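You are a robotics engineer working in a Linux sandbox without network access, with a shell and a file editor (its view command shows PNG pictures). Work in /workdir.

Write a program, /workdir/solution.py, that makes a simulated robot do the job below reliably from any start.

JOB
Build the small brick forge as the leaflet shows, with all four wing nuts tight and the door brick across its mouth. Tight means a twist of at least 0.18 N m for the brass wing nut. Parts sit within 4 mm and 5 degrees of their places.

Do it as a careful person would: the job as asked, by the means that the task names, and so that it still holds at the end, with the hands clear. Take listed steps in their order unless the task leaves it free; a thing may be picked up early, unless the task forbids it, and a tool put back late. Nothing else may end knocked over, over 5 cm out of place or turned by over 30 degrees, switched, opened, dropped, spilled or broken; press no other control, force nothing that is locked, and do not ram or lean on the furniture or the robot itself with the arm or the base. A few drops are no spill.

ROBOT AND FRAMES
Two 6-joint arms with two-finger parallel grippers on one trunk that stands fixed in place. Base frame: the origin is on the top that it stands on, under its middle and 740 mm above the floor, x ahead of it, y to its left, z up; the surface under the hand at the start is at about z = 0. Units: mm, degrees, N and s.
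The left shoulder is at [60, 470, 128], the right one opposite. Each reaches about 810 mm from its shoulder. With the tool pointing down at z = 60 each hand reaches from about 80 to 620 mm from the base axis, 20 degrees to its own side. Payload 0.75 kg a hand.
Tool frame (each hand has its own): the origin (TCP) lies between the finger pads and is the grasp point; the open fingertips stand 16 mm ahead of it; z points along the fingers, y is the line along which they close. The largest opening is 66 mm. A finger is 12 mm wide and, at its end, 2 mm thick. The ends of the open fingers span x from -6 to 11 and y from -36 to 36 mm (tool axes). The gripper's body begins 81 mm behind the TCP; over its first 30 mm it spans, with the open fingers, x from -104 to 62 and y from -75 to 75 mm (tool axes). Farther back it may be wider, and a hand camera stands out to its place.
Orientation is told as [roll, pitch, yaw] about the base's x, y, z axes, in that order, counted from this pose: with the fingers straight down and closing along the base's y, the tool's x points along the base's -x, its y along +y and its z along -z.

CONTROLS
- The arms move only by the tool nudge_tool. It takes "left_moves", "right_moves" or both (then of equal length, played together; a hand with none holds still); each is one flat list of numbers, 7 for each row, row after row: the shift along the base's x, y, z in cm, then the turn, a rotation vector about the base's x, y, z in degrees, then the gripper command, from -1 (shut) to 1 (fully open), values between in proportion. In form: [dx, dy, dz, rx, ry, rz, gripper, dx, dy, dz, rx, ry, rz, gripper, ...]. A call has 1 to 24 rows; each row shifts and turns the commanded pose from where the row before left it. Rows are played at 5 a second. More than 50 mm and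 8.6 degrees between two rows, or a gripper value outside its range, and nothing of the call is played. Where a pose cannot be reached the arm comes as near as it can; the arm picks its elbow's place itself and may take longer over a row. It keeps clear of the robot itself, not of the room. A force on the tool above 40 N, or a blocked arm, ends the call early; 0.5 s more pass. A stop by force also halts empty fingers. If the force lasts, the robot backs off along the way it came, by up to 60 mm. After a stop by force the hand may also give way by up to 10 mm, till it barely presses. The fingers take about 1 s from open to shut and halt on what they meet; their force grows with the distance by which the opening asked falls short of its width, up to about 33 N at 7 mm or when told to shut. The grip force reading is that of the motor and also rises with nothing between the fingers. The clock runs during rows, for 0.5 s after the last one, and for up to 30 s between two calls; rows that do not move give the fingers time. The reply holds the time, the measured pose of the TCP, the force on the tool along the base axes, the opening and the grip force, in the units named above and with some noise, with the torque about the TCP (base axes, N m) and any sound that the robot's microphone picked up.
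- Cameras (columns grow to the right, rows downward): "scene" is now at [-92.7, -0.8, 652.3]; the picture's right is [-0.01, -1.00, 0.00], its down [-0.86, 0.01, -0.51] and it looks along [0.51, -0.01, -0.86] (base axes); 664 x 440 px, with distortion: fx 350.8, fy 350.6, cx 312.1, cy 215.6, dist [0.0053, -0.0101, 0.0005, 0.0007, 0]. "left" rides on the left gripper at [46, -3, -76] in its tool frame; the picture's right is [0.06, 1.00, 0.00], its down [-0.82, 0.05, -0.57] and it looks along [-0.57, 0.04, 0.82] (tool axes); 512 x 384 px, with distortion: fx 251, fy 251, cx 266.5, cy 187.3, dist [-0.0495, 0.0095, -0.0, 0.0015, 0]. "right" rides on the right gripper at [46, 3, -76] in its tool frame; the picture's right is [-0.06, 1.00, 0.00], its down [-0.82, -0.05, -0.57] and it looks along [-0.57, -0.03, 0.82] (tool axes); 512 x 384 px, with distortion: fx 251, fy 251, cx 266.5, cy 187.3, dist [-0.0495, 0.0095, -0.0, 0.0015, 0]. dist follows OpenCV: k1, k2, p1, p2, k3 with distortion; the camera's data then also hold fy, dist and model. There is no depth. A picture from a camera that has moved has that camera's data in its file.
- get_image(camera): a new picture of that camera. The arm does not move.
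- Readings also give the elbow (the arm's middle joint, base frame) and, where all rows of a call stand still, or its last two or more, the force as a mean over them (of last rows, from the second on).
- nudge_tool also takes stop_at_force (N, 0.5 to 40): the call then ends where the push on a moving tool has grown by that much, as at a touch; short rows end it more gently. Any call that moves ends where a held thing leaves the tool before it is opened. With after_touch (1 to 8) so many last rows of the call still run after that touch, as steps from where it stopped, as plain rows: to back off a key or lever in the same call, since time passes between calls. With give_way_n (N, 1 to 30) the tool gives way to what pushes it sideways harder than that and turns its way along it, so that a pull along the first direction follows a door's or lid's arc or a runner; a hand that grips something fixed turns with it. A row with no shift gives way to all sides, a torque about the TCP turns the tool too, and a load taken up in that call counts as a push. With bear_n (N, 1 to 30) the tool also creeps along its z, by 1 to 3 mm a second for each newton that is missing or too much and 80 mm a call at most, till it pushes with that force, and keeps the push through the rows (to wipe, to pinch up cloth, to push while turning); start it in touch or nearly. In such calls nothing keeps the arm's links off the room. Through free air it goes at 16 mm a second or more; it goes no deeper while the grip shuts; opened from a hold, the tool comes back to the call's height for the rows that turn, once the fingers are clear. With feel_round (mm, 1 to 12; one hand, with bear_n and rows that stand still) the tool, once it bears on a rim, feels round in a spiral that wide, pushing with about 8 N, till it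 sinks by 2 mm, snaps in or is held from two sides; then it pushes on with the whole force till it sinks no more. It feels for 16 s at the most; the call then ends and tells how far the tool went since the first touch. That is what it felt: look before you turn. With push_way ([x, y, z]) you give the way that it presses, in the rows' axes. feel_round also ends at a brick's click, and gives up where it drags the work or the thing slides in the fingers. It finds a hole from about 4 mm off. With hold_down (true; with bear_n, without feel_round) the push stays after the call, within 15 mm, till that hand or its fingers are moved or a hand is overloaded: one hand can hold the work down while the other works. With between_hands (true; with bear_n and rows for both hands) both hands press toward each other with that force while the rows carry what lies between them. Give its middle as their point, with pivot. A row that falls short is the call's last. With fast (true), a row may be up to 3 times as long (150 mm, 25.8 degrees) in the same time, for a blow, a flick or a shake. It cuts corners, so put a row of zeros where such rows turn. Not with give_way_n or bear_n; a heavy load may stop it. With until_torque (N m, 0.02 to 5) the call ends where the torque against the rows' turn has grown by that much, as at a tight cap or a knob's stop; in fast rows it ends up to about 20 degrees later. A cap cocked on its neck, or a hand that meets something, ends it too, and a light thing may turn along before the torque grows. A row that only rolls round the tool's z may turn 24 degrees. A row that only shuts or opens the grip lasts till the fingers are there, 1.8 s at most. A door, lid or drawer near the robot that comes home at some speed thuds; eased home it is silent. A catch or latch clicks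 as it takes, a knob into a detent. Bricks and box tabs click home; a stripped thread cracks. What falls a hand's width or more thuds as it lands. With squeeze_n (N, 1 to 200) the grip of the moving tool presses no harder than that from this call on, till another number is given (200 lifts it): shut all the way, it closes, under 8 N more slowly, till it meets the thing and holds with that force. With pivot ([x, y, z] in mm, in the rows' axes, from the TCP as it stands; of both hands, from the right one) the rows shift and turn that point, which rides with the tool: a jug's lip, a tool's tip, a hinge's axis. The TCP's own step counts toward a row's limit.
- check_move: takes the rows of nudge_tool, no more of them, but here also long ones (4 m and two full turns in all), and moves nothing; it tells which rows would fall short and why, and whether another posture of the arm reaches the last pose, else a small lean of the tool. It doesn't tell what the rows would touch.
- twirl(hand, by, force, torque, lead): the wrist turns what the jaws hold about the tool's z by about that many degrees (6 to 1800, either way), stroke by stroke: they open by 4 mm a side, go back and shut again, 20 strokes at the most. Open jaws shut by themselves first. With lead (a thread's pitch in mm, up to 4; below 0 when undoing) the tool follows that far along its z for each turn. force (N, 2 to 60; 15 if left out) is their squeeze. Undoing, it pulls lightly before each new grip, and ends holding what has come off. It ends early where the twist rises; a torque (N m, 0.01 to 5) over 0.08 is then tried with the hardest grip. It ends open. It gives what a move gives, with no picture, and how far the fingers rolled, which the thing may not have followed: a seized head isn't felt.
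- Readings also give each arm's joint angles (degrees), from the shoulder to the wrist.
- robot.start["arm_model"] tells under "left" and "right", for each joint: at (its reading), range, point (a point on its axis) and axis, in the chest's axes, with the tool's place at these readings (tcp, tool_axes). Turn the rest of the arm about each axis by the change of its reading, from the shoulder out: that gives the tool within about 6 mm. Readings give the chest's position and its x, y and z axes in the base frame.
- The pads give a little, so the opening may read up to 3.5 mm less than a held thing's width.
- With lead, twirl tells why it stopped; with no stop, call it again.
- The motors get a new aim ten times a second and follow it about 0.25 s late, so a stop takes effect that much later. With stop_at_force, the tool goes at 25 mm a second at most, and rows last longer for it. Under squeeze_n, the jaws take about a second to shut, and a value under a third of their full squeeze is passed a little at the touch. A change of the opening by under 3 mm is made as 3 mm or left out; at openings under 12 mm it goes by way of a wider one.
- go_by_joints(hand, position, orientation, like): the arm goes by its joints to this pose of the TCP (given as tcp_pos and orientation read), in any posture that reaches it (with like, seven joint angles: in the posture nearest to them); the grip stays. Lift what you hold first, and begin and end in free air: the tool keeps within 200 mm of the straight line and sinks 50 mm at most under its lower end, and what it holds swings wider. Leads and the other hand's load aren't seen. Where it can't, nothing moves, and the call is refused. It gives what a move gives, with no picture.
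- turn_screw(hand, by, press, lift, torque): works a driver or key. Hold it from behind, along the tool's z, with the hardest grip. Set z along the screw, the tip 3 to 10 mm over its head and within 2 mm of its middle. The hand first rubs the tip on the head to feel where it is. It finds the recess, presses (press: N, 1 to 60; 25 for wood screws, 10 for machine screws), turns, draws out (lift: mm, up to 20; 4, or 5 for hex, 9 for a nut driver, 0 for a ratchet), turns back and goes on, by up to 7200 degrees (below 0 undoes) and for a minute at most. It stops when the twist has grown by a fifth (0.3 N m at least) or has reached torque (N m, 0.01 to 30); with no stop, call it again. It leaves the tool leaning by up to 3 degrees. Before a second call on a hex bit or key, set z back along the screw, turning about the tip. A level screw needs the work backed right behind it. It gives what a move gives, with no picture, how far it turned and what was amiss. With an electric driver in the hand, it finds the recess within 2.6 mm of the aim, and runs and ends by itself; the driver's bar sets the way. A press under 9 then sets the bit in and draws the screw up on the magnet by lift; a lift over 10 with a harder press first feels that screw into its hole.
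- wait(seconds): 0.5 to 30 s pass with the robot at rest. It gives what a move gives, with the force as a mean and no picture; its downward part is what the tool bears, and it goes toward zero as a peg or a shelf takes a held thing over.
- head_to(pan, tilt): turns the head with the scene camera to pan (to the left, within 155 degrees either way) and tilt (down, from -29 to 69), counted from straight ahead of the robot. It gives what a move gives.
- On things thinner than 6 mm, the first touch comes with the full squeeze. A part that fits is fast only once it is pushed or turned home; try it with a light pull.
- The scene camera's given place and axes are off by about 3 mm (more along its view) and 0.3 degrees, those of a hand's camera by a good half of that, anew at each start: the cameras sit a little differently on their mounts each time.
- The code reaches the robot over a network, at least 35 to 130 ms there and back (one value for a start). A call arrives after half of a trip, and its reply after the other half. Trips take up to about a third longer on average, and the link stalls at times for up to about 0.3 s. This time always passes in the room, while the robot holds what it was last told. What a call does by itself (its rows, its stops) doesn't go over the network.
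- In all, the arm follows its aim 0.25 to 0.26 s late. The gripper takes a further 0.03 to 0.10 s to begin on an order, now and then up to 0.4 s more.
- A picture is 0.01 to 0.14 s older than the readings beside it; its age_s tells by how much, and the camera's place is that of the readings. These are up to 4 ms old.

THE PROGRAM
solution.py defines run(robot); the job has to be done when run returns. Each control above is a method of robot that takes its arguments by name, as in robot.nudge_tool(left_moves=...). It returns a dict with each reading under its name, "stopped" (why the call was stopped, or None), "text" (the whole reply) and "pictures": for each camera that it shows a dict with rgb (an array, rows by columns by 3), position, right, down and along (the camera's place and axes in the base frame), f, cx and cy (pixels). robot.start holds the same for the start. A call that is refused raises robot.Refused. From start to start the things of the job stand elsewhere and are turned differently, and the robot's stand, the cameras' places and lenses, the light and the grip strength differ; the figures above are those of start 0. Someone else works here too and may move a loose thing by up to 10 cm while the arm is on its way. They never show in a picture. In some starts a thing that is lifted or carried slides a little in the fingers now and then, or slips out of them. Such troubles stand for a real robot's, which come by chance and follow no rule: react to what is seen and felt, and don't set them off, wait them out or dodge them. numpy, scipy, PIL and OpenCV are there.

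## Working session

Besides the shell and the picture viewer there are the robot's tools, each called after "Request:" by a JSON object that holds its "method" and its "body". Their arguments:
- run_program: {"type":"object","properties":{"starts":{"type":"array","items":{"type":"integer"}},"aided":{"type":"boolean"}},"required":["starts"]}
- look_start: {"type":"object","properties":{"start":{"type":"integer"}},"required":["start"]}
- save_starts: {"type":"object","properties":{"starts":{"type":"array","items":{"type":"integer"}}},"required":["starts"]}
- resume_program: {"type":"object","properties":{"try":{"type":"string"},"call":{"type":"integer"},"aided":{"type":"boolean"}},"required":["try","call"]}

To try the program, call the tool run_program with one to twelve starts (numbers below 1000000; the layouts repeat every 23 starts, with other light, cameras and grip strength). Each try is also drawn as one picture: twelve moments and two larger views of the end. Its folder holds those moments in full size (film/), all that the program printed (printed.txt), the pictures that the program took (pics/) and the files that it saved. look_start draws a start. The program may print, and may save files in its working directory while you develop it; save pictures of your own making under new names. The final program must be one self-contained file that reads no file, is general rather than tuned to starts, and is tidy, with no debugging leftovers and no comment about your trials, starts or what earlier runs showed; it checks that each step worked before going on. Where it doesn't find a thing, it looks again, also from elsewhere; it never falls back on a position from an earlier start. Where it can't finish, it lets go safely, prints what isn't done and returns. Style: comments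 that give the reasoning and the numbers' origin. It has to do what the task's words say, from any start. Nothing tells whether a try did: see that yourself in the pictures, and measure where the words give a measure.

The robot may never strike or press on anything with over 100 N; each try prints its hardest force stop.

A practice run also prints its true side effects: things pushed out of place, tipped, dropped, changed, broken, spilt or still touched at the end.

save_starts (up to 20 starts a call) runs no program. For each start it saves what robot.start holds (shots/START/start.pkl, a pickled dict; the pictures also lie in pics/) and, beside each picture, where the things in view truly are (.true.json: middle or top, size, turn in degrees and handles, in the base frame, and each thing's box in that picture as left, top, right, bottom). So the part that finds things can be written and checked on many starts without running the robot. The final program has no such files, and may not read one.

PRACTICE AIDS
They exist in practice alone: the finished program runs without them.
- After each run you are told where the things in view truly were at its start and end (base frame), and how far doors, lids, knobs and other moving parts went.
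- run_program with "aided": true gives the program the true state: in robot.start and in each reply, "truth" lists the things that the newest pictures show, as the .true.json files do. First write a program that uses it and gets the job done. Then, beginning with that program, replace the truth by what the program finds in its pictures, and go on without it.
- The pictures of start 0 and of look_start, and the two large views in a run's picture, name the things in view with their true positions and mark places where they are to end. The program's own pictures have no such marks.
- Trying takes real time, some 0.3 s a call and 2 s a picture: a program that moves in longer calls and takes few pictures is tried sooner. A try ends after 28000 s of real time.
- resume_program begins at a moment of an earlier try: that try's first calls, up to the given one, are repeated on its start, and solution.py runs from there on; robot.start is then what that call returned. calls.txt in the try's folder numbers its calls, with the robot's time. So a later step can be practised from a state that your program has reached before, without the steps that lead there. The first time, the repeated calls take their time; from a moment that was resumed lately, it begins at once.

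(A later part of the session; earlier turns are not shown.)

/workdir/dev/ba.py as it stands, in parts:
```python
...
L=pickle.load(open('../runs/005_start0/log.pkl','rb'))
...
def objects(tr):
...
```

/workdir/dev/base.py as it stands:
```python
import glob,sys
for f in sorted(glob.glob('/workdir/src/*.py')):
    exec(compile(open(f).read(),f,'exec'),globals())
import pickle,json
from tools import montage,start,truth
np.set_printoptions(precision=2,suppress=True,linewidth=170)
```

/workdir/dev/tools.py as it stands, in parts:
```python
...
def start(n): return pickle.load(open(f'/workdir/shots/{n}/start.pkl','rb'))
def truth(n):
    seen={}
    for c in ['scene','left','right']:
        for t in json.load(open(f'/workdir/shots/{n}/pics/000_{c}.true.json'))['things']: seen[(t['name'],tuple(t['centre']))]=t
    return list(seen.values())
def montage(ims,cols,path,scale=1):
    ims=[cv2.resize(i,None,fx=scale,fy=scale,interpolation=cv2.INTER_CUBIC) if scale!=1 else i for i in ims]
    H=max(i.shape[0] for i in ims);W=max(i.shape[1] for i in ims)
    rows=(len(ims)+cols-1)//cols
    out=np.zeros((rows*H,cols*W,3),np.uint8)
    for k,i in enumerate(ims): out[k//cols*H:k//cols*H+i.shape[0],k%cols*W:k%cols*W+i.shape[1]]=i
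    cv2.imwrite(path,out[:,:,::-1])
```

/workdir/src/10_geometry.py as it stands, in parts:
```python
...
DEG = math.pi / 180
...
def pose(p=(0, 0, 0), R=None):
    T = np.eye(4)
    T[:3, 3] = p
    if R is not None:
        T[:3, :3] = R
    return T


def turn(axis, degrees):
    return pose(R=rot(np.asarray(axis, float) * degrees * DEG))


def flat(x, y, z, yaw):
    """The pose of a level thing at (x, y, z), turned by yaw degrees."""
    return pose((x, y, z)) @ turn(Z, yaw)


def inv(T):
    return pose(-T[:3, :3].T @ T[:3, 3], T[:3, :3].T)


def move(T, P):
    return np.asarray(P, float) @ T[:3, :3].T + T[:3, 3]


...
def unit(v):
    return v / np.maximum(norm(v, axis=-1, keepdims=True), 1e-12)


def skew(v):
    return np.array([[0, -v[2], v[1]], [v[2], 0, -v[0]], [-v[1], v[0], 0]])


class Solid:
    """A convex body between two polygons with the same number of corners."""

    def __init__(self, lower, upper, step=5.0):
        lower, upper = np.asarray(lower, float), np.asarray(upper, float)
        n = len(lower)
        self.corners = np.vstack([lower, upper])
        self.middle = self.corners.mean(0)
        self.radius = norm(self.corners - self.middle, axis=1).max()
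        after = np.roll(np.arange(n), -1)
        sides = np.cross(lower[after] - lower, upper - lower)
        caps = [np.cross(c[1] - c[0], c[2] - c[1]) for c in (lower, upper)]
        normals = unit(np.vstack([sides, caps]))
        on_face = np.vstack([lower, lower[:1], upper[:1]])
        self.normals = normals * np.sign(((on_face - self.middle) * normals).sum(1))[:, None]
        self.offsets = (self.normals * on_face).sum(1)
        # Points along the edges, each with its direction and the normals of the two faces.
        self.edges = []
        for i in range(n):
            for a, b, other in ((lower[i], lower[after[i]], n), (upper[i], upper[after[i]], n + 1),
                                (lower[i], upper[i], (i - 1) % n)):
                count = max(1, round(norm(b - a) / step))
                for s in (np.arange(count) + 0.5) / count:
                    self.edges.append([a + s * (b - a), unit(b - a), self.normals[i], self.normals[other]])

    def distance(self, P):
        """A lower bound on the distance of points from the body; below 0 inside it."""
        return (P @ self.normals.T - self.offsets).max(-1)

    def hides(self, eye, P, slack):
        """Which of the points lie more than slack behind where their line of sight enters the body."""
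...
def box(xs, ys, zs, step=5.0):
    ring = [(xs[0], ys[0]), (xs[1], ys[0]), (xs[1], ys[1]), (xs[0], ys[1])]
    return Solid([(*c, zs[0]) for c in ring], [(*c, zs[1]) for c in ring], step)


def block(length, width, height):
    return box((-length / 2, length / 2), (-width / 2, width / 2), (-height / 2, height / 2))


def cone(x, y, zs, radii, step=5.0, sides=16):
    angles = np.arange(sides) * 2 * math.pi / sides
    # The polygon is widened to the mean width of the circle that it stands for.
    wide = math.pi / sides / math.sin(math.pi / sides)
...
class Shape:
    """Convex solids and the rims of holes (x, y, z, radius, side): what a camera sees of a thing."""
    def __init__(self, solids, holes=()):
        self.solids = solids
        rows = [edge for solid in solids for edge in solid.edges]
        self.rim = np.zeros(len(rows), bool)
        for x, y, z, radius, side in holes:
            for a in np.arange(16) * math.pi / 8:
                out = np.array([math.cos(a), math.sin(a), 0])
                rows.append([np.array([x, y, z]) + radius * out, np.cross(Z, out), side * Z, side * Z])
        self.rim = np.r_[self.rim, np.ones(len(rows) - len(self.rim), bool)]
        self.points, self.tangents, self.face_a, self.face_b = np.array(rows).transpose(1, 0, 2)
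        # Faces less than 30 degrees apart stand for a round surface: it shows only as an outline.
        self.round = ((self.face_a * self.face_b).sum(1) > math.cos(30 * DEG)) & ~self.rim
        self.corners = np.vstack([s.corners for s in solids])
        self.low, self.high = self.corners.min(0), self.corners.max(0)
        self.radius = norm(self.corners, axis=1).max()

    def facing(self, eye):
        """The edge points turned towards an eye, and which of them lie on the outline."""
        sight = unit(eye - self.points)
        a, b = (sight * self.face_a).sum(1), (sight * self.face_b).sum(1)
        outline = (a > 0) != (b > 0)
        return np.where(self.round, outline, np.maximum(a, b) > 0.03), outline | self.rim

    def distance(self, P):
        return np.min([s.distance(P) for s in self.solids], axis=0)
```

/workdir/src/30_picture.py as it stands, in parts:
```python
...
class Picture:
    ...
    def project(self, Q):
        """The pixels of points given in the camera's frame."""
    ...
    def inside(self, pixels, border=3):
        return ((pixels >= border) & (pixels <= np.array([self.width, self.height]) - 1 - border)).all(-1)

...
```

View /workdir/tmp/a.png

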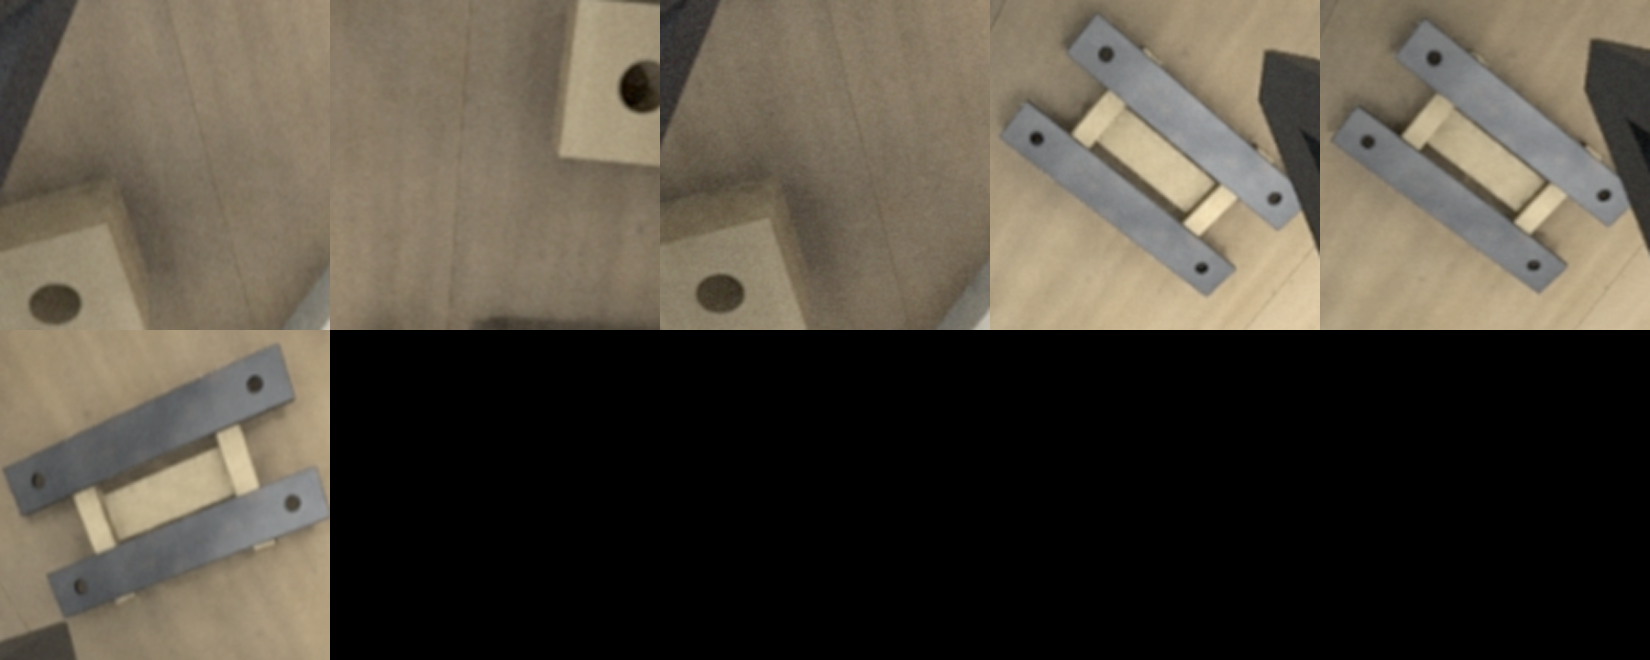

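```bash
cd /workdir && python3 - <<'EOF'
s=open('src/10_geometry.py').read()
s=s.replace('''class Solid:
''','''def lever(centre, R=np.eye(3)):
    """Turns a twist about a centre, in the axes R, into one about the origin."""
    return np.block([[R, skew(centre) @ R], [0 * R, R]])


def twisted_many(T, twists):
    poses = np.tile(T, (len(twists), 1, 1))
    poses[:, :3, :3] = Rotation.from_rotvec(twists[:, 3:]).as_matrix() @ T[:3, :3]
    poses[:, :3, 3] += twists[:, :3]
    return poses


def spread(mm, degrees):
    """The covariance of a twist; each of the two is one standard deviation or three."""
    return np.diag(np.r_[np.broadcast_to(mm, 3), np.broadcast_to(degrees, 3) * DEG] ** 2)


class Solid:
''')
s=s.replace('''        self.radius = norm(self.corners, axis=1).max()

    def facing(self, eye):
        """The edge points turned towards an eye, and which of them lie on the outline."""
        sight = unit(eye - self.points)
        a, b = (sight * self.face_a).sum(1), (sight * self.face_b).sum(1)
        outline = (a > 0) != (b > 0)
        return np.where(self.round, outline, np.maximum(a, b) > 0.03), outline | self.rim

    def distance(self, P):
        return np.min([s.distance(P) for s in self.solids], axis=0)
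''','''        self.middle = (self.low + self.high) / 2
        self.radius = norm(self.corners - self.middle, axis=1).max()
        self.skin = np.vstack([self.corners, self.points[~self.rim]])
        self.normals = np.vstack([s.normals for s in solids])
        self.offsets = np.concatenate([s.offsets for s in solids])
        self.firsts = np.cumsum([0] + [len(s.offsets) for s in solids[:-1]])

    def facing(self, eye, rows=slice(None)):
        """Which edge points show from an eye (or from each of several eyes)."""
        sight = unit(eye[..., None, :] - self.points[rows])
        a, b = (sight * self.face_a[rows]).sum(-1), (sight * self.face_b[rows]).sum(-1)
        return np.where(self.round[rows], (a > 0) != (b > 0), np.maximum(a, b) > 0.03)

    def distance(self, P):
        """A lower bound on the distance of points from the shape; below 0 inside it."""
        return np.maximum.reduceat(P @ self.normals.T - self.offsets, self.firsts, axis=1).min(1)


def clearance(a, A, b, B, enough):
    """The room between two shapes at the poses A and B; only values under enough are exact."""
    room = norm(move(A, a.middle) - move(B, b.middle)) - a.radius - b.radius
    if room >= enough:
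        return room
    room = enough
    for one, other, T in ((a, b, inv(B) @ A), (b, a, inv(A) @ B)):
        P = move(T, one.skin)
        P = P[((P > other.low - enough) & (P < other.high + enough)).all(1)]
        if len(P):
            room = min(room, other.distance(P).min())
    return room
''')
s=s.replace('''    def distance(self, P):
        """A lower bound on the distance of points from the body; below 0 inside it."""
        return (P @ self.normals.T - self.offsets).max(-1)

''','')
s=s.replace('''        self.radius = norm(self.corners - self.middle, axis=1).max()
        after''','''        after''')
s=s.replace('''        self.rim = np.zeros(len(rows), bool)
''','''        on_solids = len(rows)
''').replace('''        self.rim = np.r_[self.rim, np.ones(len(rows) - len(self.rim), bool)]
''','''        self.rim = np.arange(len(rows)) >= on_solids
''')
s=s.replace('''def block(length, width, height):
    return box((-length / 2, length / 2), (-width / 2, width / 2), (-height / 2, height / 2))
''','''def block(length, width, height):
    return box((-length / 2, length / 2), (-width / 2, width / 2), (-height / 2, height / 2))


def shifted(solid, T, step=5.0):
    return Solid(*np.split(move(T, solid.corners), 2), step)
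''')
open('src/10_geometry.py','w').write(s)
EOF
cat > src/20_parts.py <<'EOF'
# ---------------------------------------------------------------------------
# The parts and their places. Sizes (mm) are measured on the parts, places on the leaflet.
# The forge's frame lies on the table midway between the four rods; x runs from mouth to back.
# ---------------------------------------------------------------------------

FLOOR, ROD_TOP, STRAP_TOP = 38.0, 148.0, 139.0
RODS = [(x, y) for x in (51.0, -51.0) for y in (59.0, -59.0)]


class Kind:
    """A sort of thing: its shape, the colour of its first solid, and the ways it can lie on the table."""

    def __init__(self, name, count, colour, shape, rests, same=()):
        self.name, self.count, self.colour, self.shape = name, count, colour, shape
        self.rests = rests
        self.same = [np.eye(4), *same]  # turns that leave it looking and working the same
        first = shape.solids[0]
        picks = first.corners[:: max(1, len(first.corners) // 8)]
        self.core = np.vstack([first.middle + s * (picks - first.middle) for s in (0.35, 0.75)])


def brick(name, count, size, holes=(), bore=0.0, colour="grey"):
    rims = [(x, 0, side * size[2] / 2, bore / 2, side) for x in holes for side in (1, -1)]
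    rests = [pose((0, 0, size[2] / 2)), pose((0, 0, size[1] / 2)) @ turn(X, 90)]
    return Kind(name, count, colour, Shape([block(*size)], rims), rests, [turn(axis, 180) for axis in (Z, X, Y)])


def wing(side):
    outline = [(5.6, 2.8), (11.5, 4.3), (15.7, 9.8), (16.2, 13.8), (14.2, 16.8), (10.7, 17.4), (8, 14), (5.2, 7.4)]
    return Solid(*[[(side * x, y, z) for x, z in outline] for y in (-1.3, 1.3)], step=2.0)


BASE = Kind("base", 1, "red", Shape(
    [box((-115, 84), (-85, 85), (18.5, FLOOR)), box((-135.5, 91.5), (-95, 95), (14, 18.5)),
     box((-119, -115), (-85, 85), (18.5, 46))] + [cone(x, y, (FLOOR, ROD_TOP), (3, 3), 6) for x, y in RODS]),
    [np.eye(4)])
WALL = brick("wall brick", 4, (152, 36, 32), (51, -51), 8)
SHORT = brick("short brick", 2, (78, 36, 32))
ROOF = brick("roof brick", 2, (154, 50, 32), (59, -59), 8)
SOCKET = brick("burner brick", 1, (154, 48, 56), (0,), 23.4)
STRAP = brick("strap", 2, (150, 25, 5), (59, -59), 7.5, "dark")
STRAP.rests = [pose((0, 0, 14.5)), pose((0, 0, 2.5))]  # on the rack's bars, or on the table
DOOR = Kind("door brick", 1, "red", Shape(
    [box((-55, 55), (-16, 16), (0, 50)), cone(0, 0, (50, 61), (4, 4)), cone(0, 0, (61, 73), (9.4, 9.4))]),
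    [np.eye(4), pose((0, 30, 16)) @ turn(X, 90)], [turn(Z, 180)])
COLLAR = 51.0  # the underside of the burner's collar, from its foot
BURNER = Kind("burner", 1, "grey", Shape(
    [cone(0, 0, (59, 100), (10.5, 10.5)), cone(0, 0, (0, COLLAR), (10.5, 10.5)), cone(0, 0, (COLLAR, 59), (18, 18), 9),
     cone(0, 0, (100, 122), (10.5, 19)), cone(0, 0, (122, 135), (5.7, 5.7)), cone(0, 0, (135, 147), (3.3, 3.3))]),
    [np.eye(4), pose((0, 73, 17.3)) @ turn(X, 89.2)])
# A wing nut lies on its wings and the rim of its boss, or stands on its boss.
NUT_LYING, NUT_STANDING = pose((0, 7, 8.2)) @ turn(X, 112), np.eye(4)
NUT = Kind("wing nut", 4, "brass", Shape([cone(0, 0, (0, 8.5), (7.2, 5.7), 9), wing(1), wing(-1)],
                                         [(0, 0, 0, 3.6, -1), (0, 0, 8.5, 3.2, 1)]),
           [NUT_LYING, NUT_STANDING], [turn(Z, 180)])
NUT.core = np.array([(side * x, 0, z) for side in (1, -1) for x, z in ((4, 2), (4, 6), (8, 7), (11, 9), (12, 14), (14, 12))])
# Things that only have to be avoided: the leaflet, which leans back, and the burner's wooden holder.
LEAFLET = Kind("leaflet", 1, "grey", Shape([shifted(box((0, 3), (-212, 212), (0, 304)), turn(Y, 32.4), 15)]), [np.eye(4)])
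HOLDER = Kind("holder", 1, "wood", Shape([box((-30, 30), (-39, 39), (0, 40))], [(0, 0, 40, 12, 1)]), [np.eye(4)])
KINDS = [BASE, LEAFLET, HOLDER, WALL, SHORT, ROOF, STRAP, NUT, SOCKET, BURNER, DOOR]

# The leaflet's steps 2 to 11, each part with its pose in the forge's frame.
STEPS = (
    [(WALL, flat(0, y, 54, 0)) for y in (59, -59)] + [(SHORT, flat(58, 0, 54, 90))]
    + [(WALL, flat(0, y, 86, 0)) for y in (59, -59)] + [(SHORT, flat(58, 0, 86, 90))]
    + [(ROOF, flat(x, 0, 118, 90)) for x in (51, -51)]
    + [(STRAP, flat(x, 0, 136.5, 90)) for x in (51, -51)]
    + [(NUT, flat(x, y, STRAP_TOP, 0)) for x, y in RODS]
    + [(SOCKET, flat(0, 0, 130, 90)), (BURNER, flat(0, 0, 158 - COLLAR, 0)), (DOOR, flat(-96, 0, FLOOR, 90))]
)
EOF
cat > dev/col.py <<'EOF'
from base import *
from ba import objects
names={'forge base':BASE,'wall brick':WALL,'roof brick':ROOF,'short brick':SHORT,'clamp strap':STRAP,'door brick':DOOR,'burner brick':SOCKET}
ims=[];st={}
for n in range(26):
    p=Picture(start(n)['pictures']['scene']);L=np.log(cv2.GaussianBlur(p.rgb.astype(np.float32),(0,0),0.8)+8)
    f=np.dstack([L[...,0]-L[...,2],L[...,1]-(L[...,0]+L[...,2])/2,L[...,1]])
    g=np.array([(x,y,0) for x in range(100,520,15) for y in range(-450,450,15)],float);u=p.project(move(inv(p.told),g));u=u[p.inside(u)].astype(int)
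    t=f[u[:,1],u[:,0]];t=t[t[:,0]>0.5*np.percentile(t[:,0],80)];ref=np.median(t,0)
    st.setdefault('ref',[]).append(ref[None]);st.setdefault('table',[]).append(t-ref)
    for nm,T in objects(truth(n)):
        u=p.project(move(inv(p.told)@T,names[nm].core));u=u[p.inside(u)].astype(int);v=f[u[:,1],u[:,0]]-ref
        if len(v): st.setdefault(nm,[]).append(np.median(v,0)[None])
    for t in truth(n):
        if 'nut' in t['name'] or 'gas' in t['name']:
            u=p.project(move(inv(p.told),t['centre']))
            if p.inside(u,6):
                u=u.astype(int);v=(f[u[1]-3:u[1]+4,u[0]-3:u[0]+4]-ref).reshape(-1,3);st.setdefault(t['name'],[]).append(v[[v[:,1].argmax()]] if 'nut' in t['name'] else np.median(v,0)[None])
    if n in(0,3,6,9,14,20):
        d=f-ref;ims.append(np.clip(np.dstack([128+d[...,0]*200,128+d[...,1]*600,128-d[...,0]*200]),0,255).astype(np.uint8))
for k,v in st.items(): print(k,*np.percentile(np.vstack(v),[3,20,50,80,97],axis=0).T)
montage(ims,3,'../tmp/a.png')
EOF
cd dev && python3 col.py
```

```text
ref [0.38 0.41 0.46 0.48 0.56] [0.05 0.06 0.07 0.08 0.09] [4.55 4.6  4.66 4.74 4.82]
table [-0.18 -0.03  0.    0.04  0.21] [-0.04 -0.01  0.    0.01  0.02] [-0.48 -0.17  0.    0.19  0.38]
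forge base [0.16 0.18 0.19 0.19 0.21] [-0.04 -0.04 -0.03 -0.03 -0.03] [0.18 0.23 0.25 0.29 0.47]
wall brick [-0.34 -0.3  -0.29 -0.29 -0.27] [-0.03 -0.02 -0.02 -0.02 -0.01] [0.13 0.56 0.66 0.71 0.8 ]
short brick [-0.36 -0.3  -0.29 -0.27 -0.23] [-0.03 -0.02 -0.02 -0.02 -0.01] [-0.29  0.28  0.52  0.64  0.73]
roof brick [-0.41 -0.31 -0.29 -0.29 -0.27] [-0.07 -0.02 -0.02 -0.02 -0.02] [0.51 0.61 0.7  0.77 0.88]
clamp strap [-0.45 -0.43 -0.41 -0.4  -0.32] [-0.06 -0.06 -0.05 -0.05 -0.04] [-0.93 -0.85 -0.79 -0.69 -0.54]
burner brick [-0.31 -0.3  -0.29 -0.25 -0.21] [-0.03 -0.02 -0.02 -0.02 -0.01] [-0.07  0.26  0.5   0.63  0.67]
door brick [0.   0.19 0.22 0.27 0.28] [-0.05 -0.05 -0.04 -0.04 -0.03] [-0.8  -0.3  -0.12 -0.07  0.05]
gas burner [-0.29 -0.21 -0.19 -0.16 -0.14] [-0.04 -0.03 -0.02 -0.01 -0.  ] [-1.04 -0.89 -0.61 -0.52 -0.45]
brass wing nut [0.21 0.39 0.5  0.67 0.81] [0.11 0.16 0.19 0.24 0.28] [-0.79 -0.63 -0.39 -0.22 -0.03]
```

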